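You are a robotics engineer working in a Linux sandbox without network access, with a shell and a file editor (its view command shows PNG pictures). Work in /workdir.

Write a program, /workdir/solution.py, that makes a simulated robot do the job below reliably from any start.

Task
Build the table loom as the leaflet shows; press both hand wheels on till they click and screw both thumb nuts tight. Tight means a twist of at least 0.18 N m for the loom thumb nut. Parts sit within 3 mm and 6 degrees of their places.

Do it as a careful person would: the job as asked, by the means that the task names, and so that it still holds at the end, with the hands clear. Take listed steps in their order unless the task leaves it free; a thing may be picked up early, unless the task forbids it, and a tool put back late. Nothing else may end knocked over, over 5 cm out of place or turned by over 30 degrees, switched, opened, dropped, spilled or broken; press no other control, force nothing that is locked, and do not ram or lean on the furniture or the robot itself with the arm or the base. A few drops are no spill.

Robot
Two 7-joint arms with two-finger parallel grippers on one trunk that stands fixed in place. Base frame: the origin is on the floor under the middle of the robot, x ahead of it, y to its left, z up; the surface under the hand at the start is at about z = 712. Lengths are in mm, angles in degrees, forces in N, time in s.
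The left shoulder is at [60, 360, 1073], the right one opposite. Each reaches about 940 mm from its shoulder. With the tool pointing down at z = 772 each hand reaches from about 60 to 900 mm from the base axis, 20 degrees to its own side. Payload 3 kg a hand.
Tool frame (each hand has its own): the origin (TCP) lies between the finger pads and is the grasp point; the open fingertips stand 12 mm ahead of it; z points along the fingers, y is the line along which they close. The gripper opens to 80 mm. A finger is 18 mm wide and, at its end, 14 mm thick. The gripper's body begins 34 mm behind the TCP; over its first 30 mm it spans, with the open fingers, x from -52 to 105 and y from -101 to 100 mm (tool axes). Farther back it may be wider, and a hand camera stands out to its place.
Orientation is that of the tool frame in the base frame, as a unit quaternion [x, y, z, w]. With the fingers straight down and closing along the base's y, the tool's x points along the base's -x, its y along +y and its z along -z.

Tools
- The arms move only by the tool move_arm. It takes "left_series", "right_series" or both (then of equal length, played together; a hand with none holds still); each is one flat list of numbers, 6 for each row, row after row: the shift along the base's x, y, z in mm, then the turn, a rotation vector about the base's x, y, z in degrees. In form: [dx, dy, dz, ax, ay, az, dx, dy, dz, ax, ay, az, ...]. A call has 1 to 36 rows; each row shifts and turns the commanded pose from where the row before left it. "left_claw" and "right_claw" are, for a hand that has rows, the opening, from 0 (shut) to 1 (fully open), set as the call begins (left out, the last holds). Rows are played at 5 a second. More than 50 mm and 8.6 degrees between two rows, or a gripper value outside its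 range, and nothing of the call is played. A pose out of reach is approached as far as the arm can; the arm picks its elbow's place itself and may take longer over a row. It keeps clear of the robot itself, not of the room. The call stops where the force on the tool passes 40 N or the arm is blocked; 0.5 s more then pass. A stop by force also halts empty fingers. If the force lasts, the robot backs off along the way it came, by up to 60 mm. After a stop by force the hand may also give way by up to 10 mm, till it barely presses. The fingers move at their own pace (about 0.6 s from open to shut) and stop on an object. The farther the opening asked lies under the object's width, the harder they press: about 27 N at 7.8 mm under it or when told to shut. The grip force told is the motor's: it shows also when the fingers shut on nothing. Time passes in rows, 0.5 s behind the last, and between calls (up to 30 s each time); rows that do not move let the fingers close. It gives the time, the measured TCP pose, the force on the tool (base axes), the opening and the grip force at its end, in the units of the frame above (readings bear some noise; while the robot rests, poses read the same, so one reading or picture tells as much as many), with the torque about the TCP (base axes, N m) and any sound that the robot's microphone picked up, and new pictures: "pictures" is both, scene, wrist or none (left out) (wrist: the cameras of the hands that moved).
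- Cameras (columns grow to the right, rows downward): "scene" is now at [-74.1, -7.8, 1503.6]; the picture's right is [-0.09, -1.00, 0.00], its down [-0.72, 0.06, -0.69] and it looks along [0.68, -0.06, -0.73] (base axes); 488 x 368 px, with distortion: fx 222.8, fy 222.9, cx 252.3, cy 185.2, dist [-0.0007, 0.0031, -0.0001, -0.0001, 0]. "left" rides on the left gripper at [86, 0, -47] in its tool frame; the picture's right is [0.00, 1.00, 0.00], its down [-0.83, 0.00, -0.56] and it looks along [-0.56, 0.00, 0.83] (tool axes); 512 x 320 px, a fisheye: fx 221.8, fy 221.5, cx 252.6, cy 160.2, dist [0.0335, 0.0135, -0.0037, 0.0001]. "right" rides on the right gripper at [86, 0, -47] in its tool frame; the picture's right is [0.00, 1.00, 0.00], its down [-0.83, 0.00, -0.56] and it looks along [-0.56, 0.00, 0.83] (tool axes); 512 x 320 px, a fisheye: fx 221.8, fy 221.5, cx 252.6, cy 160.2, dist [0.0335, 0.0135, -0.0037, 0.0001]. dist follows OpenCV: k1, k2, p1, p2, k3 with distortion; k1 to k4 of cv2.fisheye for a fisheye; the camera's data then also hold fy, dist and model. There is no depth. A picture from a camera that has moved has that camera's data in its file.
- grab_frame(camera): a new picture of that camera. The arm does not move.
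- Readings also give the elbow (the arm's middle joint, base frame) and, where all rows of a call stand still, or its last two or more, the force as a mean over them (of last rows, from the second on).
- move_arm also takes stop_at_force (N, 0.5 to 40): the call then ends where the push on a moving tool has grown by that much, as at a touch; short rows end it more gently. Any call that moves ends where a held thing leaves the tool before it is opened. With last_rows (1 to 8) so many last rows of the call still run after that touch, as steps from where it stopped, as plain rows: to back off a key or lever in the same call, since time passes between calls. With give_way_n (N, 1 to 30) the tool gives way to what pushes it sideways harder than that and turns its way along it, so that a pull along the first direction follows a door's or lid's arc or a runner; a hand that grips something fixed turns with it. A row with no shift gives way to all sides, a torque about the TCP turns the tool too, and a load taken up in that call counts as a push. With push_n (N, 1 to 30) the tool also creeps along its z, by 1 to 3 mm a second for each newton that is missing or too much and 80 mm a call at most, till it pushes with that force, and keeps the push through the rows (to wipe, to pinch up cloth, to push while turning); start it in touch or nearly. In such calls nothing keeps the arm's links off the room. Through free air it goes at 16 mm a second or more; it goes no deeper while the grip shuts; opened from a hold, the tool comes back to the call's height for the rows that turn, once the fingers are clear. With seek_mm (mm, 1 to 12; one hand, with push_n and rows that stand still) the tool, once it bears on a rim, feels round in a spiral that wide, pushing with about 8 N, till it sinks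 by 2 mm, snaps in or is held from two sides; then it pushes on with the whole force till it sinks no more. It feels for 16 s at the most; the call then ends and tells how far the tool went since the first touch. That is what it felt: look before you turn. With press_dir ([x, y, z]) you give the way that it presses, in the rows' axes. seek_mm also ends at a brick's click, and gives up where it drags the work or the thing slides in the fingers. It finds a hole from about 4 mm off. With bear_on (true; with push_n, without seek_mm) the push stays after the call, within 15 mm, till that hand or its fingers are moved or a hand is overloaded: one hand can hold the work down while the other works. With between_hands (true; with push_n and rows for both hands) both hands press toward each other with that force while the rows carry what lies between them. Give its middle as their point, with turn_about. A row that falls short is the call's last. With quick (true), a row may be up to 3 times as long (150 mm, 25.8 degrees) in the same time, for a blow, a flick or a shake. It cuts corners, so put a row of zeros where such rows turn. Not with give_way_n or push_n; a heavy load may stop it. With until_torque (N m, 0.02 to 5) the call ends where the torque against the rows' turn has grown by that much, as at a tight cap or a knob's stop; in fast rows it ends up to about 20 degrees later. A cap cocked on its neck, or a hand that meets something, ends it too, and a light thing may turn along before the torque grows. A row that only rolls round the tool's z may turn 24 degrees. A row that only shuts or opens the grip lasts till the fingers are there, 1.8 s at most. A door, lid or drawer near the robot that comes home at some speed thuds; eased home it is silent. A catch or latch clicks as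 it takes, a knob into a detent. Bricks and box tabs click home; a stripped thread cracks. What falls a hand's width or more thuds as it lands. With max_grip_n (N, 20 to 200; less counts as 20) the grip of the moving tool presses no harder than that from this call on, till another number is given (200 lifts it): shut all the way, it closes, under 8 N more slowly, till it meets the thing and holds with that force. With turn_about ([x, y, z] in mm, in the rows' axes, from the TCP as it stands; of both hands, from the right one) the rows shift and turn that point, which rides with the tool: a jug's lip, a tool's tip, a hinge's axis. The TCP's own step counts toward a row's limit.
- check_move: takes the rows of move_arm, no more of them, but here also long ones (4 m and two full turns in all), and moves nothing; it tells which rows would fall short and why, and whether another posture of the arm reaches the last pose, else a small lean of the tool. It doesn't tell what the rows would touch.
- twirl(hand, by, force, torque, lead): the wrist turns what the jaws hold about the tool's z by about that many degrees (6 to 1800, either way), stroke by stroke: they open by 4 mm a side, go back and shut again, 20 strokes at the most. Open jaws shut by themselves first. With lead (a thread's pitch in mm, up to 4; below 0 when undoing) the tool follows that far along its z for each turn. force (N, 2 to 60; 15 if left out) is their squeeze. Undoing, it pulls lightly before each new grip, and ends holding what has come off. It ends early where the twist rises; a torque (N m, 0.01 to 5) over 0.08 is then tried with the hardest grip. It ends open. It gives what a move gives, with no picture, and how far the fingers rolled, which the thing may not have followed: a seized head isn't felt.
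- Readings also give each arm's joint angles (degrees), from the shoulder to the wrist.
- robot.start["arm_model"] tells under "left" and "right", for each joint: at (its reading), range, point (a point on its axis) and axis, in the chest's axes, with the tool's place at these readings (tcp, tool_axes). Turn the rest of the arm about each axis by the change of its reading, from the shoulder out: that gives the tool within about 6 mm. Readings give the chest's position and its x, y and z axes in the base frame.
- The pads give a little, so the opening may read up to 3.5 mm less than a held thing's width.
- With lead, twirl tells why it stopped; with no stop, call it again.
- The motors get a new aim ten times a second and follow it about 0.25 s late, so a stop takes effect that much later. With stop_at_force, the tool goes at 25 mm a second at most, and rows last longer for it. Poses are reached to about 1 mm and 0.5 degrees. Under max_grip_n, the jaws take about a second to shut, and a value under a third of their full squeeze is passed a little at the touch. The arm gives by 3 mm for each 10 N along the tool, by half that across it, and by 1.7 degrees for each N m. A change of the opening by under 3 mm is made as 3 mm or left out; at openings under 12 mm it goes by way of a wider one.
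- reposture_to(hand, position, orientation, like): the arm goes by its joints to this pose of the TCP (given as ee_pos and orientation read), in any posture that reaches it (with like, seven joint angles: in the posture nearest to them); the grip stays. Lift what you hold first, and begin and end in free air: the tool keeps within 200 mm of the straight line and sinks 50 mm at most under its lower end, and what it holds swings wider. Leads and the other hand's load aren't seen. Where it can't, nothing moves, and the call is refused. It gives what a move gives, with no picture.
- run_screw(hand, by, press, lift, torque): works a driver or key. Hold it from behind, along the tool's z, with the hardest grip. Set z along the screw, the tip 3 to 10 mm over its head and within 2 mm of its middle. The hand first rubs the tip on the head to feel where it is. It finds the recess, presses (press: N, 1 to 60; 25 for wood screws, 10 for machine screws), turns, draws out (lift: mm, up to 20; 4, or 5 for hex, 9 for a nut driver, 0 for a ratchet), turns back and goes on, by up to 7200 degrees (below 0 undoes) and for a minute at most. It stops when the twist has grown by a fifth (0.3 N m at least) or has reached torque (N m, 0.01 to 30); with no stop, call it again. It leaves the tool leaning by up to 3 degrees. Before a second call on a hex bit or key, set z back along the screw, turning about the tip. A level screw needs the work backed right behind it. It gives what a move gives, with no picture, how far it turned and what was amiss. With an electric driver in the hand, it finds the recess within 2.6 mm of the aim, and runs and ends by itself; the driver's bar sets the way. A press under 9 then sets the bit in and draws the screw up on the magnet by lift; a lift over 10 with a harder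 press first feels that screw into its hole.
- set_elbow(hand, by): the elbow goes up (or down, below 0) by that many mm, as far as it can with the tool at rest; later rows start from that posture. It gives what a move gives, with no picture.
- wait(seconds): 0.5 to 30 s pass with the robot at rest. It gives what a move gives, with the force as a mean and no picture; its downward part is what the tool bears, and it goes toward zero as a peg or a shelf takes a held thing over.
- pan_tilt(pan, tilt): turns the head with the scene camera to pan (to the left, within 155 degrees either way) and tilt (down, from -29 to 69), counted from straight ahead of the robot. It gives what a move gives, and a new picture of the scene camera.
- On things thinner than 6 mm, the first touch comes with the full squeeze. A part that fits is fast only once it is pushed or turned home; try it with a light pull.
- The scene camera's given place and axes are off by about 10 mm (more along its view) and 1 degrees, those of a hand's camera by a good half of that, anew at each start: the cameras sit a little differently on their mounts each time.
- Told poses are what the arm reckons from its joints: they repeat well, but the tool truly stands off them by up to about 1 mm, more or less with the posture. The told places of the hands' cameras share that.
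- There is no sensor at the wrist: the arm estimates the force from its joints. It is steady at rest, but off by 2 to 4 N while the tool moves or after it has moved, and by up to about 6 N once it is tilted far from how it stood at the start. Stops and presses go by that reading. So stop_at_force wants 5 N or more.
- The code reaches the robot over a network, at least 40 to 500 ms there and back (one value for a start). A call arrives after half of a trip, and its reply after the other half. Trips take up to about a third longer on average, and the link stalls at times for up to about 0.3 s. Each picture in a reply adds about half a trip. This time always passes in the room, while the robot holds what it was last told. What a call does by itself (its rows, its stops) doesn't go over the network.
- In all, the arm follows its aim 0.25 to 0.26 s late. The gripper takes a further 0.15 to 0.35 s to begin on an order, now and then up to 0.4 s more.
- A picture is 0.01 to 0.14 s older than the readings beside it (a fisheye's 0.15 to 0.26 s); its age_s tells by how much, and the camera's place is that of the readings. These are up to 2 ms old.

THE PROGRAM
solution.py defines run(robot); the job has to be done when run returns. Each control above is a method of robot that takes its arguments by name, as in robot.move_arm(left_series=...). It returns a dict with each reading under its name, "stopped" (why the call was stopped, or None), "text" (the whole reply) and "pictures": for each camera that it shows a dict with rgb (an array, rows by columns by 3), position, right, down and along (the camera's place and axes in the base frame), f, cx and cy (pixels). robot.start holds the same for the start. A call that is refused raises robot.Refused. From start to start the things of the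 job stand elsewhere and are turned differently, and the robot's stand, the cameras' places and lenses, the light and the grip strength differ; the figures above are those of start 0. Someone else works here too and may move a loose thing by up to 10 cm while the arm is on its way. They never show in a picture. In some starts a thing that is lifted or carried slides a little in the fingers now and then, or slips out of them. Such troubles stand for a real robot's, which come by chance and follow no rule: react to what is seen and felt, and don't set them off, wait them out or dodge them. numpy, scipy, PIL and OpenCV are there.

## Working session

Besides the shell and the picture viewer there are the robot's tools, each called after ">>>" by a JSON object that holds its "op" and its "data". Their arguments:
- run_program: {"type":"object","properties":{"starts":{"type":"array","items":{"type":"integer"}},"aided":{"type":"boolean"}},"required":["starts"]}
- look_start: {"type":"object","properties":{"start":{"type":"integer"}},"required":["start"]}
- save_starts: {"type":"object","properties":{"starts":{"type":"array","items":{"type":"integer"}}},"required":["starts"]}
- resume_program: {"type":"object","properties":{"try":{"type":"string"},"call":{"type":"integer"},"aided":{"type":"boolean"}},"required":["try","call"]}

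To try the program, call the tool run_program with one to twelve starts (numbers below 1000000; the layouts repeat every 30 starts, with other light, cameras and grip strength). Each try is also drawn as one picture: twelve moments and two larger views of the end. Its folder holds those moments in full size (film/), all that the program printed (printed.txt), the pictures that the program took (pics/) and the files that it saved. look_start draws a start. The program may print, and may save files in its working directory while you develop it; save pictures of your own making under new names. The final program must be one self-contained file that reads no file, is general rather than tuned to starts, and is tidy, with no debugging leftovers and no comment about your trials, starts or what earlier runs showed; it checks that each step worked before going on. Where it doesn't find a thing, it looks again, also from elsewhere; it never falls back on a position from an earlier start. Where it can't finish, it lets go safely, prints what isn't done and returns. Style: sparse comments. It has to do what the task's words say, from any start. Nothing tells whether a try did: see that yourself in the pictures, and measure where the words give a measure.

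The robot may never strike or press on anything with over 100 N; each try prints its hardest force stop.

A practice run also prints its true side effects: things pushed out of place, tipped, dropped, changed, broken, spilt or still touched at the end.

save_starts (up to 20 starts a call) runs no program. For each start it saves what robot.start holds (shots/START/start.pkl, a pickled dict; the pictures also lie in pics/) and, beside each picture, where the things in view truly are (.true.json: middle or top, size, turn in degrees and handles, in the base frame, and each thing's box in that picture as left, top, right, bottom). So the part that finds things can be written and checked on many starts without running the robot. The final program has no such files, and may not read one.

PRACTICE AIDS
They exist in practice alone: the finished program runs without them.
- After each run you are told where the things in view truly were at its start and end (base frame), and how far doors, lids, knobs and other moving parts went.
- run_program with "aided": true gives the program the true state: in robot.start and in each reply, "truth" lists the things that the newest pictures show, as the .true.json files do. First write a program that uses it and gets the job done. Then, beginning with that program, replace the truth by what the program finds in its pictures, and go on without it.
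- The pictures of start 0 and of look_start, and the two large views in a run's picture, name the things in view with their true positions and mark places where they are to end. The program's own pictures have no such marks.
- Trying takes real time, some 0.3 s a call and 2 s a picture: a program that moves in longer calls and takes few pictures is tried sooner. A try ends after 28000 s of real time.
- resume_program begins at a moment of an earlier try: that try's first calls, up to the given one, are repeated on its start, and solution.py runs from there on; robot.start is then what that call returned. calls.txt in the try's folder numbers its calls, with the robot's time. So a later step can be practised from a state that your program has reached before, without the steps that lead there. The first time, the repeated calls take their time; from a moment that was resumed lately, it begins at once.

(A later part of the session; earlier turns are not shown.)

```bash
cd /workdir; wc -l src/*.py dev/*.py; cat src/a_geom.py src/b_parts.py
```

```text
   229 src/a_geom.py
    80 src/b_parts.py
   169 src/c_arm.py
   142 src/d_view.py
   155 src/e_fit.py
   124 src/f_find.py
   243 src/g_plan.py
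     1 dev/am.py
    41 dev/ba.py
    29 dev/ba2.py
    50 dev/cam.py
    11 dev/e1.py
    58 dev/e2.py
    30 dev/e3.py
    42 dev/ld.py
    30 dev/lib0.py
     5 dev/m.py
    28 dev/ov.py
     6 dev/t1.py
    15 dev/t10.py
    14 dev/t11.py
    18 dev/t12.py
    21 dev/t13.py
    50 dev/t14.py
     8 dev/t2.py
     8 dev/t3.py
    11 dev/t4.py
    11 dev/t5.py
    32 dev/t6.py
    10 dev/t7.py
    13 dev/t8.py
    15 dev/t9.py
    47 dev/two.py
    47 dev/two2.py
    25 dev/x0.py
    17 dev/x1.py
    26 dev/x2.py
    37 dev/x3.py
    32 dev/x4.py
    27 dev/x5.py
    21 dev/x6.py
    16 dev/x7.py
    12 dev/x8.py
  2006 total
"""Builds the table loom. Lengths are in mm, angles in degrees, poses are 4 x 4 matrices."""
import itertools

import cv2
import numpy as np
from scipy.ndimage import gaussian_filter1d
from scipy.optimize import least_squares
from scipy.spatial import ConvexHull
from scipy.spatial.transform import Rotation

X, Y, Z = np.eye(3)


# ---------------------------------------------------------------- geometry

def shift(*v):
    T = np.eye(4)
    T[:3, 3] = v[0] if len(v) == 1 else v
    return T


def turn(axis, deg=1.0):
    T = np.eye(4)
    T[:3, :3] = Rotation.from_rotvec(np.radians(deg) * np.asarray(axis, float)).as_matrix()
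    return T


def inv(T):
    out = np.eye(4)
    out[:3, :3] = T[:3, :3].T
    out[:3, 3] = -T[:3, :3].T @ T[:3, 3]
    return out


def apply(T, points):
    return np.asarray(points, float) @ T[:3, :3].T + T[:3, 3]


def small(v):
    """The pose for a shift and a rotation vector."""
    return shift(v[:3]) @ turn(v[3:6])


def rotvec(R):
    return np.degrees(Rotation.from_matrix(R[:3, :3]).as_rotvec())


def step(A, B):
    """Shift and turn, in base axes, that lead from pose A to pose B."""
    return np.r_[B[:3, 3] - A[:3, 3], rotvec(B[:3, :3] @ A[:3, :3].T)]


def stepped(A, v):
    B = turn(v[3:6]) @ A
    B[:3, 3] = A[:3, 3] + v[:3]
    return B


def norm(v):
    return np.linalg.norm(v, axis=-1)


def unit(v):
    return v / (norm(v)[..., None] + 1e-12)


def angle(a, b):
    return np.degrees(np.arccos(np.clip(unit(a) @ unit(b), -1, 1)))


def heading(v):
    return np.degrees(np.arctan2(v[..., 1], v[..., 0]))


def swing(a, b):
    """The shortest turn that takes direction a to direction b."""
    return turn(unit(np.cross(a, b)), angle(a, b))


DOWN = turn(Y, 180)


def tool(position, yaw=0.0, lean=0.0):
    """Fingers down, the camera facing `yaw`, then leant so that the fingers point that way."""
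    return shift(position) @ turn(Z, yaw) @ turn(Y, -lean) @ DOWN


def span(r):
    return (-r, r) if np.isscalar(r) else r


def box(x, y, z):
    return np.array(list(itertools.product(span(x), span(y), span(z))), float)


def lathe(axis, *rings, at=(0, 0, 0), n=24):
    """A convex body of revolution from (height, radius) pairs."""
    a = (np.arange(n) + 0.5) * 2 * np.pi / n
    points = np.vstack([np.c_[np.full(n, h), r * np.cos(a), r * np.sin(a)] for h, r in rings])
    return np.roll(points, axis, 1) + at


def mirrored(pieces, axis):
    return pieces + [p * np.where(np.arange(3) == axis, -1, 1) for p in pieces]


class Boxes:
    """Oriented boxes, for clearance checks."""

    def __init__(self, centre, axes, half):
        self.centre, self.axes, self.half = centre, axes, half

    @staticmethod
    def around(pieces):
        """One box for each piece, but four that make an octagon for a thick round one."""
        rows = []
        for p in pieces:
            centre, half = (p.max(0) + p.min(0)) / 2, (p.max(0) - p.min(0)) / 2
            if len(p) > 40 and half[1] > 10:
                axis = X if np.isclose(half[1], half[2]) else Z
                rows += [(centre, turn(axis, a)[:3, :3], half * (1, 0.42, 1)) for a in range(0, 180, 45)]
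            else:
                rows.append((centre, np.eye(3), half))
        return Boxes(*map(np.array, zip(*rows)))

    @staticmethod
    def join(groups):
        return Boxes(*(np.concatenate([getattr(g, k) for g in groups]) for k in ("centre", "axes", "half")))

    def at(self, T):
        return Boxes(apply(T, self.centre), T[:3, :3] @ self.axes, self.half)

    def gaps(self, other, limit=30.0):
        """For each box a lower bound of its distance to the other group, below 0 where they overlap."""
        reach_a = (np.abs(self.axes) @ self.half[..., None])[..., 0]
        reach_b = (np.abs(other.axes) @ other.half[..., None])[..., 0]
        i, j = np.nonzero(np.abs(self.centre[:, 2, None] - other.centre[:, 2]) - reach_a[:, 2, None] < reach_b[:, 2] + limit)
        for k in (1, 0):
            close = np.abs(self.centre[i, k] - other.centre[j, k]) - reach_a[i, k] - reach_b[j, k] < limit
            i, j = i[close], j[close]
        out = np.full(len(self.centre), limit)
        if len(i):
            A, B = self.axes[i].transpose(0, 2, 1), other.axes[j].transpose(0, 2, 1)
            mixed = np.cross(A[:, :, None], B[:, None]).reshape(-1, 9, 3)
            ways = np.concatenate([A, B, np.where(norm(mixed)[..., None] > 1e-3, unit(mixed), A[:, :1])], 1)
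            gap = (np.abs(ways @ (self.centre[i] - other.centre[j])[..., None])
                   - np.abs(ways @ self.axes[i]) @ self.half[i][..., None]
                   - np.abs(ways @ other.axes[j]) @ other.half[j][..., None])
            np.minimum.at(out, i, gap[..., 0].max(1))
        return out


class Shape:
    """A union of convex pieces, with points along its edges for fitting it to pictures."""

    def __init__(self, pieces, pitch=2.0, marks=()):
        self.pieces, self.pitch = pieces, pitch
        self.boxes = Boxes.around(pieces)
        self.corners = np.vstack(pieces)
        self.middle = (self.corners.min(0) + self.corners.max(0)) / 2
        self.radius = norm(self.corners - self.middle).max()
        self.skins = [np.unique((p + p[:, None]).reshape(-1, 3) / 2, axis=0) if len(p) < 16 else p for p in pieces]
        hulls = [ConvexHull(p) for p in pieces]
        self.planes = [np.unique(h.equations.round(5), axis=0) for h in hulls]
        rows = []
        for k, hull in enumerate(hulls):
            own = []
            for f, g in ((f, g) for f, around in enumerate(hull.neighbors) for g in around if g > f):
                n1, n2 = hull.equations[[f, g], :3]
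                if n1 @ n2 < 0.9999:
                    a, b = hull.points[np.intersect1d(hull.simplices[f], hull.simplices[g])]
                    own += self.sample(a, b, n1, n2, pitch)
            p, _, n1, n2 = np.array(own).transpose(1, 0, 2)
            buried = self.contains(p + 0.2 * n1 - 0.1 * n2, k) | self.contains(p + 0.2 * n2 - 0.1 * n1, k)
            rows += list(itertools.compress(own, ~buried))
        for outline, normal in marks:
            for a, b in zip(outline, np.roll(outline, 1, 0)):
                rows += self.sample(a, b, normal, normal, pitch)
        self.point, self.tangent, self.n1, self.n2 = np.array(rows).transpose(1, 0, 2)
        bend = (self.n1 * self.n2).sum(1)
        self.sharp = (bend < 0.75) | (bend > 0.9999)

    @staticmethod
    def sample(a, b, n1, n2, pitch):
        n = max(1, round(norm(b - a) / pitch))
        return [(a + (b - a) * (i + 0.5) / n, unit(b - a), n1, n2) for i in range(n)]

    def contains(self, points, but=None):
        inside = np.zeros(len(points), bool)
        for k, planes in enumerate(self.planes):
            if k != but:
                inside |= (points @ planes[:, :3].T + planes[:, 3]).max(1) < 0
        return inside

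    def hides(self, eye, points, grow=-0.15):
        """Which of the points (in the shape's frame) it hides from the eye."""
        ray = points - eye
        t = np.clip(ray @ (self.middle - eye) / (ray * ray).sum(1), 0, 1)
        near = np.nonzero(norm(eye + ray * t[:, None] - self.middle) < self.radius + max(grow, 0) + 1)[0]
        hidden = np.zeros(len(points), bool)
        for planes in self.planes if len(near) else ():
            rate = ray[near] @ planes[:, :3].T
            rate[np.abs(rate) < 1e-9] = 1e-9
            t = (grow - planes[:, :3] @ eye - planes[:, 3]) / rate
            enter = np.maximum(np.where(rate < 0, t, 0).max(1), 0)
            hidden[near] |= enter < np.minimum(np.where(rate > 0, t, 1).min(1), 1)
        return hidden


class Thing:
    def __init__(self, kind, pose, shape=None):
        self.kind, self.pose, self.shape = kind, pose, shape or SHAPES[kind]
        self.sure, self.handled = True, False

    @property
    def middle(self):
        return apply(self.pose, self.shape.middle)

    @property
    def boxes(self):
        return self.shape.boxes.at(self.pose)

    def at(self, pose):
        return Thing(self.kind, pose, self.shape)

    def hides(self, eye, points, grow):
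        back = inv(self.pose)
        return self.shape.hides(apply(back, eye), apply(back, points), grow)


# ---------------------------------------------------------------- the kit
# The kit's frame lies in the middle of the loom base's top, x along the beams, away from their stubs.

MAT_Z, TABLE_Z = -14.0, -20.0
MAT_X, MAT_Y = (-205.0, 105.0), (-380.0, 380.0)


def tooth(x0, x1, z0, z1, lead0=2.0, lead1=2.0):
    outline = [(x0, z0), (x1, z0), (x0, z1 - 1.5 * lead0), (x0 + lead0, z1), (x1, z1 - 1.5 * lead1), (x1 - lead1, z1)]
    return np.array([(x, y, z) for x, z in outline for y in (-6, 6)], float)


def flat(outline, z):
    return np.array([(x, y, h) for x, y in outline for h in np.atleast_1d(z)], float)


def oblong(x, y, z):
    return box(x, y, (z,))[[0, 1, 3, 2]]


def boat(quarter):
    half = quarter + [(-x, y) for x, y in quarter[::-1] if x]
    return half + [(x, -y) for x, y in half[::-1] if y]


HEDDLE = Shape([box(66.5, 3, (0, 79)), box(52, 4.7, (0, 11)), box(52, 4.7, (68, 79))])
SHAPES = {
    "side": Shape([box(80, 6, (-10, 0)), box(122, 6, (0, 20)), tooth(-12.6, 12.6, 20, 102),
                   lathe(2, (102, 3), (121, 3), (123, 1.5), n=12)]
                  + mirrored([box((19.4, 34), 6, (20, 50)), tooth(19.4, 34, 50, 102, 2, 0), tooth(34, 55.6, 20, 50, 0, 2),
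                              box((55.6, 68.4), 6, (20, 36)), tooth(68.4, 93.6, 20, 50),
                              box((93.6, 106.4), 6, (20, 24)), tooth(106.4, 122, 20, 50, 2, 0)], 0)),
    "beam": Shape([lathe(0, (-45, 13), (45, 13)), lathe(0, (-53.5, 12), (53.5, 12)),
                   lathe(0, (-72.5, 6), (68, 6)), lathe(0, (-84.5, 2.5), (-82.5, 4.5), (-72, 4.5))]),
    "rod": Shape([lathe(0, (-53.5, 7), (-52, 8), (52, 8), (53.5, 7)), lathe(0, (-67, 6), (67, 6))]),
    "blue heddle": HEDDLE,
    "yellow heddle": HEDDLE,
    "key": Shape([box(13, 6.6, (-1, 13)), box(5.9, 5.5, (-13, -1))] + mirrored([box(13, (6.6, 9.2), (-5, 13))], 1), 1.3),
    "wheel": Shape([lathe(0, (-9, 19.6), (9, 19.6), n=32)], 1.5, [(lathe(0, (9, 4.7), n=16), X)]),
    "bar": Shape([box(74, 26, 5)], marks=[(oblong(39, 12, 5), Z)]
                 + [(lathe(2, (5, 3.7), at=(x, 0, 0), n=16), Z) for x in (-60, 60)]),
    "nut": Shape([lathe(2, (-2.5, 12.2), (6.5, 12.2), n=48), lathe(2, (-6.5, 6.5), (-2.5, 6.5))], 1.5,
                 [(lathe(2, (6.5 * s, 3.2), n=16), s * Z) for s in (-1, 1)]),
    "shuttle": Shape([flat(boat([(38, 0), (31, 7), (18, 11)]), (-8.5, 7.7))], 1.5,
                     [(flat(boat([(17, 2.2), (0, 4.8)]), 8.2), Z)]),
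}


def posts(places, x, y, height):
    return [box(x, y, (MAT_Z, MAT_Z + height)) + (a, b, 0) for a, b in places]


def nest_posts(xs, ys, apart, x, y, height):
    return posts([(a, b + s * apart) for a in xs for b in ys for s in (-1, 1)], x, y, height)


BASE = Shape([box(75, 125, (MAT_Z, 0))], 3.0, [(oblong((x - 6.4, x + 6.4), 80.4, 0), Z) for x in (-60, 60)])
MAT = Shape([box(MAT_X, MAT_Y, (TABLE_Z, MAT_Z))], 6.0)
TABLE = Shape([box((-228, 600), 1000, (TABLE_Z - 40, TABLE_Z))], 500)
HOLDERS = [Shape(pieces, 2.5) for pieces in (
    nest_posts((-165, -105), (165, 225), 11.4, 5, 5, 12),
    nest_posts((-105, 5), (285, 345), 10.4, 12, 4, 10),
    nest_posts((-11, 61), (170, 225), 9.4, 9, 4, 10),
    nest_posts((-41, 81), (-175, -235), 10.4, 4, 4, 19),
    nest_posts((-41, 81), (-295, -345), 10.4, 4, 4, 14),
    posts([(x, y) for x in (-148, -122) for y in (-175, -235)], 3.5, 12, 10)
    + nest_posts((-135,), (-175, -235), 18.5, 9, 3, 5),
    mirrored(mirrored([box((75.4, 83.4), (108, 133.4), (MAT_Z, -8)), box((58, 75.4), (125.4, 133.4), (MAT_Z, -8))], 0), 1),
)]

FINGER = Shape([box(9, (0, 14), (-6, 12)),
                np.vstack([box(9, (4, 14), (-6,)), box(10.5, (15, 26), (-24,))]), box(10.5, (0, 26), (-40, -24))], 9)

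NESTS = ([("side", shift(-50, y, -4)) for y in (345, 285)]
         + [("beam", shift(20, y, -1)) for y in (-175, -235)]
         + [("wheel", shift(-135, y, 6)) for y in (-174.5, -234.5)]
         + [("rod", shift(20, y, -6)) for y in (-295, -345)]
         + [("yellow heddle", shift(25, 170, MAT_Z)), ("blue heddle", shift(25, 225, MAT_Z)),
            ("bar", shift(-172, 30, -1) @ turn(Z, 90))])
```

```bash
cd /workdir; cat src/c_arm.py src/d_view.py
```

```text
# ---------------------------------------------------------------- arms

class Trouble(Exception):
    """A step did not work out."""


class Chain:
    """Kinematics of one arm, for judging which poses it reaches with ease."""

    def __init__(self, model, chest):
        self.at = np.array(model["at"])
        self.low, self.high = np.array(model["range"]).T
        self.point = apply(chest, model["point"])
        self.axis = unit(np.array(model["axis"]) @ chest[:3, :3].T)
        tip = shift(model["tcp"])
        tip[:3, :3] = Rotation.from_matrix(np.array(model["tool_axes"]).T).as_matrix()
        self.tip = chest @ tip
        self.sense = np.sign(self.axis[0, 2])

    def forward(self, q):
        R, p = np.tile(np.eye(3), (len(q), 1, 1)), np.zeros((len(q), 3))
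        points, axes = [], []
        for point, axis, a in zip(self.point, self.axis, np.radians(q - self.at).T):
            points.append(R @ point + p)
            axes.append(R @ axis)
            K = np.cross(np.eye(3), axis)
            R = R @ (np.eye(3) + np.sin(a)[:, None, None] * K + (1 - np.cos(a))[:, None, None] * (K @ K))
            p = points[-1] - R @ point
        tcp = R @ self.tip[:3, 3] + p
        points, axes = np.stack(points, 1), np.stack(axes, 1)
        return R @ self.tip[:3, :3], tcp, points, axes

    def split(self, T):
        """Tool poses as their lean from the vertical, their yaw within the wrist's travel, and the wrist's roll."""
        z = T[..., :3, 2]
        lean = unit(np.cross(-Z, z)) * np.arccos(np.clip(-z[..., 2:], -1, 1))
        bearing = heading(T[..., :3, 3] - self.point[0])
        roll = self.sense * (bearing - heading(Rotation.from_rotvec(-lean).apply(-T[..., :3, 0])))
        middle = (self.low[6] + self.high[6]) / 2
        roll = (roll - middle + 180) % 360 - 180 + middle
        return np.degrees(lean), bearing - self.sense * roll, roll

    def solve(self, poses):
        """Joint angles for each pose, and how many degrees they keep from any limit (below 0: out of reach)."""
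        poses = np.array(poses)
        q = np.tile([0.0, 30, 0, 105, 0, 45, 0], (len(poses), 1))
        q[:, 0], q[:, 6] = self.sense * heading(poses[:, :3, 3] - self.point[0]), self.split(poses)[2]
        rest = q.copy()
        for k in range(24):
            R, p, points, axes = self.forward(q)
            J = np.concatenate([np.cross(axes, p[:, None] - points) / 300, axes], 2).transpose(0, 2, 1)
            miss = np.c_[(poses[:, :3, 3] - p) / 300,
                         Rotation.from_matrix(poses[:, :3, :3] @ R.transpose(0, 2, 1)).as_rotvec()]
            ease = 0.5 * (np.clip(q, self.low + 18, self.high - 18) - q) + (rest - q) * [0, 0, .08, 0, .08, 0, 0]
            ease = np.radians(ease)[..., None] * (k < 17)
            Jt = J.transpose(0, 2, 1)
            dq = np.degrees(ease + Jt @ np.linalg.solve(J @ Jt + 0.002 * np.eye(6), miss[..., None] - J @ ease))[..., 0]
            q = np.clip(q + dq / np.maximum(1, np.abs(dq).max(1, keepdims=True) / 20), self.low, self.high)
            q[:, 3] = np.maximum(q[:, 3], STRAIGHT_ELBOW)
        room = np.minimum(q - self.low, self.high - q)
        room[:, 3] = np.minimum(room[:, 3], (q[:, 3] - STRAIGHT_ELBOW) / 2)
        return q, np.where(norm(miss) < 0.005, room.min(1), -1.0)

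    def balls(self, poses):
        """For each pose, balls (middle and radius) that cover the forearm and the hand."""
        _, _, points, axes = self.forward(self.solve(poses)[0])
        wrist, along, across = points[:, 4], axes[:, 4], axes[:, 5]
        balls = [(wrist + d * along, 60) for d in range(0, 351, 70)]
        balls += [(wrist + d * along + s * across, 50) for d in (0, 80, 160) for s in (-60, 60)]
        balls += [((poses @ (x, y, z, 1))[:, :3], r) for x, y, z, r in
                  [(0, 0, -130, 55), (0, 0, -190, 55), (0, 0, -250, 55), (0, -70, -70, 40), (0, 0, -70, 40),
                   (0, 70, -70, 40), (85, 0, -65, 25), (0, 0, -10, 25)]]
        return np.stack([np.c_[middle, np.full(len(poses), r)] for middle, r in balls], 1)


STRAIGHT_ELBOW = 27.0


class Arm:
    def __init__(self, link, name):
        self.link, self.name = link, name
        chest = shift(link.state["chest position"])
        chest[:3, :3] = np.array(link.state["chest axes"]).T
        self.chain = Chain(link.state["arm_model"][name], chest)
        self.aim = self.pose
        self.side = np.sign(self.chain.point[0, 1])
        self.home = tool(self.chain.point[0] + (360, 180 * self.side, -73))
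        self.offset, self.cast = np.eye(4), np.zeros(3)
        self.load = self.hold = None

    def reading(self, key):
        return np.array(self.link.state[f"{self.name}_{key}"], float)

    @property
    def pose(self):
        T = shift(self.reading("ee_pos"))
        T[:3, :3] = Rotation.from_quat(self.reading("orientation")).as_matrix()
        return T

    @property
    def width(self):
        return float(self.reading("width"))

    @property
    def force(self):
        return self.reading("wrist_force")

    def play(self, poses, opening=None, **options):
        """Leads the aim through the poses; gives why it stopped, if it did."""
        if opening is not None:
            options[f"{self.name}_claw"] = float(np.clip(opening / 80, 0, 1))
        for k in range(0, len(poses), 36):
            leg = poses[k:k + 36]
            rows = [step(a, b) for a, b in zip([self.aim] + leg, leg)]
            options[f"{self.name}_series"] = [round(float(v), 4) for v in np.ravel(rows)]
            reply = self.link.call("move_arm", **options)
            self.aim = leg[-1]
            if reply["stopped"] or "push_n" in options or "give_way_n" in options:
                self.aim = self.pose
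                return reply["stopped"]
        return None

    def line(self, A, B, pace=45.0):
        (lean_a, yaw_a, _), (lean_b, yaw_b, _) = self.chain.split(A), self.chain.split(B)
        sweep = norm(lean_b - lean_a) + abs(yaw_b - yaw_a)
        n = max(1, int(np.ceil(max(norm(B[:3, 3] - A[:3, 3]) / pace, sweep / 8.4))))
        return [shift(A[:3, 3] + t * (B - A)[:3, 3]) @ turn(lean_a + t * (lean_b - lean_a))
                @ turn(Z, yaw_a + t * (yaw_b - yaw_a)) @ DOWN for t in np.arange(1, n + 1) / n]

    def go(self, *goals, pace=45.0, rest=0, **options):
        poses = [T for A, B in zip((self.aim,) + goals, goals) for T in self.line(A, B, pace)]
        return self.play(poses + poses[-1:] * rest, **options)

    def settle(self, goal, within=0.35):
        """Trims the aim until the measured pose is the goal."""
        for _ in range(4):
            self.aim = self.pose
            miss = step(self.aim, goal)
            if norm(miss[:3]) < within and norm(miss[3:]) < 0.6 * within:
                break
            self.go(goal, pace=10)
        self.aim = self.pose

    def misses(self, goal):
        miss = step(self.pose, goal)
        return norm(miss[:3]) > 5 or norm(miss[3:]) > 3

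    def snap(self):
        picture = self.link.call("grab_frame", camera=self.name)["pictures"][self.name]
        return View(picture, self.offset, self.cast, fingers(self.pose, self.width))

    def grip(self, opening, **options):
        self.play([self.aim], opening, **options)
        return self.width


class Link:
    """The robot, with its newest readings."""

    def __init__(self, robot):
        self.robot = robot
        self.state = dict(robot.start)

    def call(self, control, **arguments):
        reply = getattr(self.robot, control)(**arguments)
        self.state.update(reply)
        return reply


# ---------------------------------------------------------------- pictures

# Each colour: its tints, how far they stray, and its least and most brightness, with the mat as the standard.
MAT_TINTS = np.array([0.37, -0.02, 4.0])
PALETTE = {
    "green": (0.36, -0.05, 0.10, 0.10, 0, 9),
    "wood": (-0.26, -0.37, 0.11, 0.12, 0, 9),
    "dark": (0.0, -0.01, 0.09, 0.08, 0, 4.5),
    "white": (-0.02, -0.04, 0.09, 0.08, 4.5, 9),
    "cream": (-0.06, -0.17, 0.06, 0.06, 4.3, 9),
    "blue": (0.5, 0.5, 0.18, 0.14, 0, 9),
    "yellow": (-0.21, -1.45, 0.10, 0.25, 0, 9),
    "brass": (-0.23, -0.88, 0.11, 0.18, 0, 9),
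    "red": (-0.95, -0.16, 0.2, 0.12, 0, 9),
    "purple": (-0.55, 0.5, 0.22, 0.2, 0, 9),
    "maroon": (-0.4, -0.06, 0.15, 0.08, 0, 4.3),
}
COLOURS = {"mat": ("green",), "key": ("dark",), "nut": ("brass", "yellow"), "wheel": ("red",),
           "blue heddle": ("blue",), "yellow heddle": ("brass", "yellow"), "beam": ("cream", "wood"),
           "shuttle": ("wood", "purple", "cream"), "bar": ("wood", "maroon")}


class View:
    """A picture with its camera. `offset` corrects the camera's told place on its mount, `cast` its colours."""

    def __init__(self, picture, offset=np.eye(4), cast=np.zeros(3), fingers=()):
        self.image, self.cast, self.masks = np.array(picture["rgb"], np.float32), cast, {}
        self.told = shift(picture["position"])
        self.told[:3, :3] = Rotation.from_matrix(np.array([picture[k] for k in ("right", "down", "along")]).T).as_matrix()
        self.pose = self.told @ offset
        self.focal = np.array([picture["f"], picture.get("fy", picture["f"])])
        self.centre = np.array([picture["cx"], picture["cy"]])
        self.fisheye = np.r_[picture["dist"][::-1], 1] if "fisheye" in str(picture.get("model")) else None
        self.fingers = list(fingers)

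    @property
    def eye(self):
        return self.pose[:3, 3]

    def project(self, points):
        q = (points - self.eye) @ self.pose[:3, :3]
        r = np.hypot(q[..., 0], q[..., 1]) + 1e-9
        t = np.arctan2(r, q[..., 2])
        d = np.tan(np.minimum(t, 1.4)) if self.fisheye is None else t * np.polyval(self.fisheye, np.minimum(t * t, 2.5))
        return q[..., :2] * (d / r)[..., None] * self.focal + self.centre

    def rays(self, pixels):
        """Directions, in the camera's frame, of a hand camera's pixels."""
        m = (pixels - self.centre) / self.focal
        t = d = norm(m) + 1e-9
        for _ in range(8):
            t = d / np.polyval(self.fisheye, t * t)
        return np.concatenate([m * (np.sin(t) / d)[..., None], np.cos(t)[..., None]], -1)

    def frames(self, pixels, rim=3):
        inside = ((pixels > rim) & (pixels < np.array(self.image.shape[1::-1]) - 1 - rim)).all(-1)
        return inside if self.fisheye is None else inside & (norm(pixels - self.centre) < 250 - rim)

    def mask(self, *colours):
        """For each pixel, how likely it is of one of these colours."""
        if colours not in self.masks:
            u, v, w = np.moveaxis(tints(self.image) - self.cast.astype(np.float32), 2, 0)
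            odds = {name: (1 + ((u - u0) / du) ** 2 / 6 + ((v - v0) / dv) ** 2 / 6
                           + 8 * (w - np.clip(w, low, high)) ** 2) ** -5 / (du * dv) ** 0.5
                    for name, (u0, v0, du, dv, low, high) in PALETTE.items()}
            self.masks[colours] = sum(odds[name] for name in colours) / sum(odds.values())
        return self.masks[colours]

    def depths(self, things):
        """For each pixel roughly how far away the nearest of the things is."""
        depth = np.full(self.image.shape[:2], FAR, np.float32)
        pieces = [apply(t.pose, p) for t in things for p in t.shape.skins]
        for distance, piece in sorted(((norm(p - self.eye).min(), p) for p in pieces), key=lambda a: -a[0]):
            piece = piece[(piece - self.eye) @ self.pose[:3, 2] > 0]
            if len(piece) > 2:
                outline = cv2.convexHull((8 * self.project(piece)).astype(np.int32))
                cv2.fillConvexPoly(depth, outline, distance, shift=3)
        return depth

    def sees(self, points, things):
        """The pixels of a lattice of points, and which of the points are in plain sight."""
        pixels = self.project(points)
        front = sample(cv2.erode(self.depths(things + self.fingers), np.ones((5, 5))), pixels, cv2.INTER_NEAREST)
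        return pixels, self.frames(pixels) & (norm(points - self.eye) < front)


FAR = 1e4


def sample(image, pixels, how=cv2.INTER_LINEAR):
    return cv2.remap(image, pixels.astype(np.float32), None, how, borderMode=cv2.BORDER_REPLICATE)


def tints(image):
    """Per pixel the logarithms of green over red, of blue over green and of brightness."""
    r, g, b = np.moveaxis(np.log(cv2.GaussianBlur(image, (0, 0), 0.8) + 4), 2, 0)
    return np.dstack([g - r, b - g, (r + g + b) / 3])


def colour_cast(views):
    t = np.vstack([tints(view.image)[::3, ::3].reshape(-1, 3) for view in views])
    green = (t[:, 0] > 0.18) & (t[:, 0] - t[:, 1] > 0.25) & (t[:, 1] > -0.3) & (t[:, 2] > 2.5)
    return np.median(t[green], 0) - MAT_TINTS


def lattice(xs, ys, z):
    return np.stack(np.broadcast_arrays(xs[:, None], ys[None, :], z), -1).astype(float)


def find_mat(views, table_z):
    """The kit's rough frame from the green mat with the brown base on it, and how well that fits (0 to 1)."""
    cell = 6.0
    floor = lattice(np.arange(-200, 1500, cell), np.arange(-1100, 1100, cell), table_z + MAT_Z - TABLE_Z)
    green, brown = np.zeros((2,) + floor.shape[:2], bool)
    for view in views:
        pixels = view.project(floor)
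        u, v, _ = np.moveaxis(sample(tints(view.image), pixels), 2, 0)
        green |= view.frames(pixels) & (u > 0.2) & (u - v > 0.2) & (v > -0.35)
        brown |= view.frames(pixels) & (u < -0.1)
    evidence = np.where(green, 1, -1.0 * brown).astype(np.float32)
    around = np.arange(-480, 481, cell)
    best = []
    for yaw in range(-60, 61, 2):
        x, y, _ = np.moveaxis(apply(turn(Z, -yaw), lattice(around, around, 0)), 2, 0)
        out = np.maximum(np.maximum(MAT_X[0] - x, x - MAT_X[1]), np.abs(y) - MAT_Y[1])
        pattern = np.where((out < 0) & ((np.abs(x) > 75) | (np.abs(y) > 125)), 1, -1.0 * (out < 40)).astype(np.float32)
        score = cv2.matchTemplate(evidence, pattern, cv2.TM_CCORR) / np.abs(pattern).sum()
        i, j = np.array(np.unravel_index(score.argmax(), score.shape)) + len(around) // 2
        best.append((score.max(), yaw, i, j))
    score, yaw, i, j = max(best)
    return shift(floor[i, j] - MAT_Z * Z) @ turn(Z, yaw), score


EYE = np.array([86.0, 0.0, -47.0])
GAZE = 28.0


def facing(target, yaw, tilt, distance):
    """The tool pose whose camera sees the target clear of the fingers, `tilt` off the vertical."""
    T = tool(target, yaw, tilt - GAZE)
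    return T @ shift(-EYE - distance * apply(turn(Y, -GAZE), Z))
```

```bash
cd /workdir; cat src/e_fit.py src/f_find.py
```

```text
# ---------------------------------------------------------------- fitting shapes to pictures

def fingers(pose, width):
    return [Thing("finger", pose @ turn(Z, a) @ shift(0, width / 2, 0), FINGER) for a in (0, 180)]


class Edges:
    """The points on the edges of some things that show in a view."""

    def __init__(self, view, things, others, most=900):
        rows = []
        for k, thing in enumerate(things):
            s = thing.shape
            sight = unit(apply(inv(thing.pose), view.eye) - s.point)
            a, b = (sight * s.n1).sum(1), (sight * s.n2).sum(1)
            i = np.nonzero((a * b < 0) | (s.sharp & (np.minimum(a, b) > 0.12)))[0]
            R = thing.pose[:3, :3].T
            rows.append(np.c_[apply(thing.pose, s.point[i]), s.tangent[i] @ R * s.pitch, (s.n1 + s.n2)[i] @ R,
                              (a * b)[i] < 0, np.full(len(i), k)])
        rows = np.vstack(rows)
        pixel = view.project(rows[:, :3])
        length = norm(view.project(rows[:, :3] + rows[:, 3:6]) - pixel) * view.frames(pixel)
        spacing = max(2.0, length.sum() / most)
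        rows = rows[np.diff(np.cumsum(np.r_[0, length]) // spacing) > 0]
        for group, grow in ((things, -0.15), (others, -0.15), (view.fingers, 1.5)):
            for thing in group:
                rows = rows[~thing.hides(view.eye, rows[:, :3], grow)]
        self.view, self.kinds, self.owner = view, [t.kind for t in things], rows[:, 10].astype(int)
        self.point = rows[:, :3]
        sight = unit(self.point - view.eye)
        out = unit(np.cross(sight, rows[:, 3:6]))
        out *= np.sign((out * rows[:, 6:9]).sum(1))[:, None]
        self.rim = rows[:, 9] > 0
        for k, thing in enumerate(things):
            i = self.rim & (self.owner == k)
            self.rim[i] = ~thing.hides(view.eye, (self.point + out + 2 * thing.shape.radius * sight)[i], 0)
        self.pixel = view.project(self.point)
        slopes = np.stack([view.project(self.point + 0.1 * e) - self.pixel for e in np.eye(3)], 2) * 10
        self.along = unit((slopes @ rows[:, 3:6, None])[..., 0])
        across = self.along[:, ::-1] * (1, -1)
        self.across = across * np.where((across * (slopes @ out[..., None])[..., 0]).sum(1) < 0, -1, 1)[:, None]
        self.rate = (self.across[:, None] @ slopes)[:, 0]

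    def jacobian(self, frame):
        """How far each point goes outward in the picture for a small move in the given frame."""
        rate = self.rate @ frame[:3, :3]
        return np.c_[rate, np.radians(np.cross(apply(inv(frame), self.point), rate))]

    def profiles(self, offsets):
        """At each offset outward of each point: how strong an edge is there, and how much the own colour ends."""
        if not len(self.point):
            return np.zeros((2, 0, len(offsets)))
        pace = offsets[1] - offsets[0]
        pixels = self.pixel[:, None] + offsets[:, None] * self.across[:, None]
        colours = sum(sample(self.view.image, pixels + t * self.along[:, None], cv2.INTER_CUBIC) for t in (-1.1, 0, 1.1))
        shades = np.log(np.maximum(colours / 3, 0) + 18)
        strength = norm(gaussian_filter1d(shades, 0.7 / pace, axis=1, order=1, mode="nearest")) / pace
        own = np.zeros(strength.shape)
        for k in np.unique(self.owner):
            mask = self.view.mask(*COLOURS.get(self.kinds[k], ("wood",)))
            own[self.owner == k] = sample(mask, pixels[self.owner == k])
        ends = -gaussian_filter1d(own, 1.8 / pace, axis=1, order=1, mode="nearest") * 2.5 * 1.8 / pace
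        return strength, ends * self.rim[:, None]


DICE = np.random.default_rng(0).standard_normal((1500, 6))
DICE[0] = 0
FAINT = 0.09


def rough_move(edges, frame, spread, tries):
    """The move within the spread that lays the edges best onto the pictures, and its score."""
    J = np.vstack([e.jacobian(frame) for e in edges]) * spread
    reach = int(np.clip(2.5 * np.percentile(norm(J), 90) + 4, 6, 40))
    strength, ends = np.concatenate([e.profiles(np.arange(-reach, reach + 1.0)) for e in edges], 1)
    merit = gaussian_filter1d(strength ** 2 / (strength ** 2 + FAINT ** 2), 0.7, axis=1) * 0.5 + ends
    merit[:, [0, -1]] = 0
    best, rows = np.zeros(6), np.arange(len(J))[:, None]
    for scale, count in ((1.1, tries), (0.45, tries // 3), (0.2, tries // 4), (0.08, tries // 4)):
        moves = best + scale * DICE[:count] * (np.array(spread) > 0)
        score = merit[rows, np.clip(J @ moves.T + reach + 0.5, 0, 2 * reach).astype(int)].mean(0)
        score -= 0.003 * (moves ** 2).sum(1)
        best = moves[score.argmax()]
    return best * spread, score.max()


class Fit:
    """Moves things as one body, by about `spread` in the axes of `frame`, so that their edges match the views."""

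    def __init__(self, views, things, others, frame, spread, tries=400, rounds=(3.0, 2.0, 1.5)):
        spread = np.array(spread, float)
        self.step, self.support, self.count, self.information = np.zeros(6), 0.0, 0, np.zeros((6, 6))
        self.frame, self.score = frame, 0.0
        middles = np.array([t.middle for t in things])
        girth = max(t.shape.radius for t in things) + 2 * spread[:3].max()
        screens = [[t for t in others if t.hides(view.eye, middles, girth).any()] for view in views]
        for reach in (None,) * (tries > 0) + rounds:
            moved = [t.at(self.move @ t.pose) for t in things]
            edges = [Edges(view, moved, screen) for view, screen in zip(views, screens)]
            self.count = sum(len(e.point) for e in edges)
            if self.count < 12:
                self.support = self.score = 0.0
                return
            if reach is None:
                self.step, self.score = rough_move(edges, frame, spread, tries)
            else:
                self.refine(edges, spread, reach)

    @property
    def move(self):
        return self.frame @ small(self.step) @ inv(self.frame)

    def refine(self, edges, spread, reach):
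        offsets = np.arange(-7, 7.1, 0.5)
        J = np.vstack([e.jacobian(self.frame @ shift(self.step[:3])) for e in edges])
        strength, ends = np.concatenate([e.profiles(offsets) for e in edges], 1)
        a, b, c = strength[:, :-2], strength[:, 1:-1], strength[:, 2:]
        place = offsets[1:-1] + 0.25 * (c - a) / np.maximum(2 * b - a - c, 1e-9)
        merit = (b > a) * (b >= c) * b ** 2 / (b ** 2 + FAINT ** 2) * np.maximum(0.5 + ends[:, 1:-1], 0.1)
        prior, change = 1 / (spread ** 2 + 1e-8), np.zeros(6)
        for width in np.linspace(reach / 2, reach / 3, 4):
            miss = np.clip(place - (J @ change)[:, None], -9, 9)
            pull = merit * np.exp(-0.5 * (miss / width) ** 2)
            self.information = (J.T * pull.sum(1)) @ J
            change += np.linalg.solve(self.information + np.diag(prior),
                                      J.T @ (pull * miss).sum(1) - prior * (self.step + change))
        self.step = self.step + change
        self.support = float((merit * np.exp(-0.5 * (miss / 0.8) ** 2)).max(1).mean())


def calibrate(views, things, kit):
    """The camera's offset on its mount and the kit's frame, from views of things that lie in that frame."""
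    offset = np.eye(4)
    slack = np.diag(np.square([0.5, 0.5, 0.5, 0.1, 0.1, 0.1]))
    for spread, tries in (((11, 11, 8, 0.6, 0.6, 1.2), 1500), ((3, 3, 3, 0.4, 0.4, 0.4), 400), ((2, 2, 2, 1, 1, 1), 0)):
        seen = []
        for view in views:
            view.pose = view.told @ offset
            fit = Fit([view], [t.at(kit @ t.pose) for t in things], [], shift(view.eye), spread, tries)
            doubt = np.linalg.inv(fit.information + 1e-4 * np.eye(6)) * 4 + slack
            seen.append((view.told, inv(kit) @ inv(fit.move) @ view.pose, np.linalg.cholesky(np.linalg.inv(doubt)).T,
                         fit.support))

        def misses(v):
            return np.concatenate([weight @ step(told @ offset @ small(v[:6]), kit @ small(v[6:]) @ camera)
                                   for told, camera, weight, _ in seen]
                                  + [rotvec(kit @ small(v[6:]))[:2] / 0.1, v / 15])

        found = least_squares(misses, np.zeros(12), loss="soft_l1").x
        found = least_squares(misses, found, loss="cauchy", f_scale=2).x
        offset, kit = offset @ small(found[:6]), kit @ small(found[6:])
    for view in views:
        view.pose = view.told @ offset
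    return offset, kit, np.median([s[3] for s in seen])

# ---------------------------------------------------------------- finding loose things

# How each kind of thing may lie: its own direction that points up, and the yaws that tell it apart.
HALF, FULL = range(0, 180, 20), range(0, 360, 20)
RESTS = {
    "key": [(Z, HALF), (X, FULL), (Y, FULL), (unit(X + Z), FULL), (-Z, HALF)],
    "nut": [(Z, [0]), (-Z, [0]), (unit(X + 1.7 * Z), range(0, 360, 45)), (X, HALF)],
    "shuttle": [(Z, HALF), (unit(Y + 2.5 * Z), FULL), (Y, FULL), (-Z, HALF)],
    "wheel": [(Z, FULL), (X, [0]), (-X, [0])],
    "beam": [(Z, range(0, 360, 10))],
    "rod": [(Z, range(0, 180, 10))],
    "bar": [(Z, range(0, 180, 10)), (-Z, range(0, 180, 10))],
}
# The colours that give each kind away, how high they lie and how wide their patch is.
SIGNS = {"key": (("dark",), 14, 7), "nut": (("brass", "yellow"), 9, 7), "shuttle": (("purple",), 16, 4),
         "wheel": (("red",), 15, 9), "beam": (("cream",), 13, 20), "blue heddle": (("blue",), 20, 25),
         "yellow heddle": (("yellow",), 20, 25)}


def upright(up):
    return turn(X, 180) if up @ Z < -0.999 else swing(up, Z)


def ground(points):
    """The height of the table, the mat or the base under points in the kit's frame."""
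    x, y = points[..., 0], np.abs(points[..., 1])
    on_mat = (x > MAT_X[0]) & (x < MAT_X[1]) & (y < MAT_Y[1])
    return np.where((np.abs(x) < 75) & (y < 125), 0, np.where(on_mat, MAT_Z, TABLE_Z))


def votes(views, points, colours, things):
    """For each point of a lattice the share of the views that show one of the colours there."""
    yes, total = 0, 0.3
    for view in views:
        pixels, seen = view.sees(points, things)
        weight = seen * (250 / norm(points - view.eye)) ** 2
        yes, total = yes + weight * sample(view.mask(*colours), pixels), total + weight
    return (yes / total).astype(np.float32)


def spots(kind, views, kit, things):
    """Where things of this kind may lie, the likeliest place first."""
    colours, height, size = SIGNS[kind]
    cell = 2.5
    points = lattice(np.arange(-232, 230, cell), np.arange(-520, 520, cell), 0)
    points[..., 2] = cv2.blur(ground(points), (7, 7)) + height
    points = apply(kit, points)
    share = votes(views, points, colours, things) ** 2
    blob = cv2.GaussianBlur(share, (0, 0), size / cell) - 0.7 * cv2.GaussianBlur(share, (0, 0), 3 * size / cell)
    peaks = np.argwhere((blob == cv2.dilate(blob, np.ones((15, 15)))) & (blob > 0.04))
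    return sorted(((blob[i, j], points[i, j]) for i, j in peaks), key=lambda p: -p[0])


def track(views, thing, others, spread, tries=400, frame=None):
    """The thing as the views show it near its present pose, and a mark for the match (about 0 to 2)."""
    fit = Fit(views, [thing], others, shift(thing.middle) if frame is None else frame, spread, tries)
    return thing.at(fit.move @ thing.pose), fit.support + fit.score


def settled(thing, kit):
    """The thing laid flat on the ground, if it nearly lies so."""
    ups = [s * up for up, _ in RESTS[thing.kind] if np.abs(up).max() == 1 for s in (1, -1)]
    up = thing.pose[:3, :3] @ min(ups, key=lambda up: angle(up, thing.pose[2, :3]))
    pose = shift(thing.middle) @ swing(up, Z) @ shift(-thing.middle) @ thing.pose
    corners = apply(inv(kit) @ pose, thing.shape.corners)
    lifts = np.unique(ground(corners)) - corners[:, 2].min()
    lift = lifts[np.abs(lifts).argmin()]
    return thing.at(shift(lift * Z) @ pose) if angle(up, Z) < 12 and abs(lift) < 4 else None


def identify(kind, spot, views, kit, others):
    """Marks and likely poses for a thing of this kind near a spot, the best first."""
    shape, floor = SHAPES[kind], apply(kit, Z * ground(apply(inv(kit), spot)))[2]
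    guesses, found = [], []
    for up, yaws in RESTS[kind]:
        row = []
        for yaw in yaws:
            pose = turn(Z, yaw) @ upright(up) @ shift(-shape.point.mean(0))
            thing = Thing(kind, shift(*spot[:2], floor - apply(pose, shape.corners)[:, 2].min()) @ pose)
            fit = Fit(views, [thing], others, shift(thing.middle), (3, 3, 2, 3, 3, 6), 300, ())
            row.append((fit.score, thing.at(fit.move @ thing.pose)))
        guesses += sorted(row, key=lambda g: -g[0])[:3]
    for _, thing in sorted(guesses, key=lambda g: -g[0])[:9]:
        thing, mark = track(views, thing, others, (1.5, 1.5, 1.5, 6, 6, 5))
        found.append((mark - 0.15, thing))
        if thing := settled(thing, kit):
            found.append(track(views, thing, others, (1, 1, 0.6, 0.1, 0.1, 3))[::-1])
    if kind == "shuttle":
        found = [(mark + 0.4 * votes(views, apply(t.pose, 8 * Z)[None, None], ("purple",), []).item() - 0.3, t)
                 for mark, t in found]
    return sorted(found, key=lambda f: -f[0])


def bystanders(views, kit, things):
    """Blocks that stand for the leaflet, which leans back, and for books or the like beside the mat."""
    cell, found = 2.5, []
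    floor = lattice(np.arange(-200, 400, cell), np.arange(-680, 680, cell), TABLE_Z + 4)
    off_mat = ground(floor) == TABLE_Z
    for colours, lean in ((("white", "cream", "dark"), 28), (("maroon", "red", "blue"), 0)):
        share = cv2.blur(votes(views, apply(kit, floor), colours, things), (3, 3))
        patch = cv2.morphologyEx(((share > 0.45) & off_mat).astype(np.uint8), cv2.MORPH_CLOSE, np.ones((5, 5)))
        for outline in cv2.findContours(patch, cv2.RETR_EXTERNAL, cv2.CHAIN_APPROX_NONE)[0]:
            if cv2.contourArea(outline) * cell ** 2 < 5000:
                continue
            rim = floor[outline[:, 0, 1], outline[:, 0, 0]]
            away = heading(rim.mean(0) - np.clip(rim.mean(0), (MAT_X[0], MAT_Y[0], 0), (MAT_X[1], MAT_Y[1], 0)))
            lines = []
            for yaw in np.arange(away - 35, away + 35, 0.5):
                x = apply(turn(Z, -yaw), rim)[:, 0]
                lines += [((np.abs(x - d) < 2.5).sum(), yaw, d) for d in x.min() + np.arange(0, 50, 1.0)]
            _, yaw, distance = max(lines)
            frame = turn(Z, yaw) @ shift(distance, 0, TABLE_Z)
            x, y, _ = apply(inv(frame), rim).T
            ends = y[np.abs(x) < 12].min() - 3, y[np.abs(x) < 12].max() + 3
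            frame = kit @ frame @ turn(Y, lean)
            wall = lattice(np.arange(56, 300, 2.0), np.linspace(*ends, 20)[4:-4], 130)[..., ::-1]
            height = 330
            for view in [] if lean else views:
                pixels, seen = view.sees(apply(frame, wall), things)
                clear = (seen & (sample(view.mask(*colours), pixels) < 0.3)).mean(1) > 0.8
                height = wall[clear, 0, 2].min(initial=height)
            found.append(Thing("bystander", frame, Shape([box((0 if lean else -8, 200), ends, (0, height))], 50)))
    return found
```

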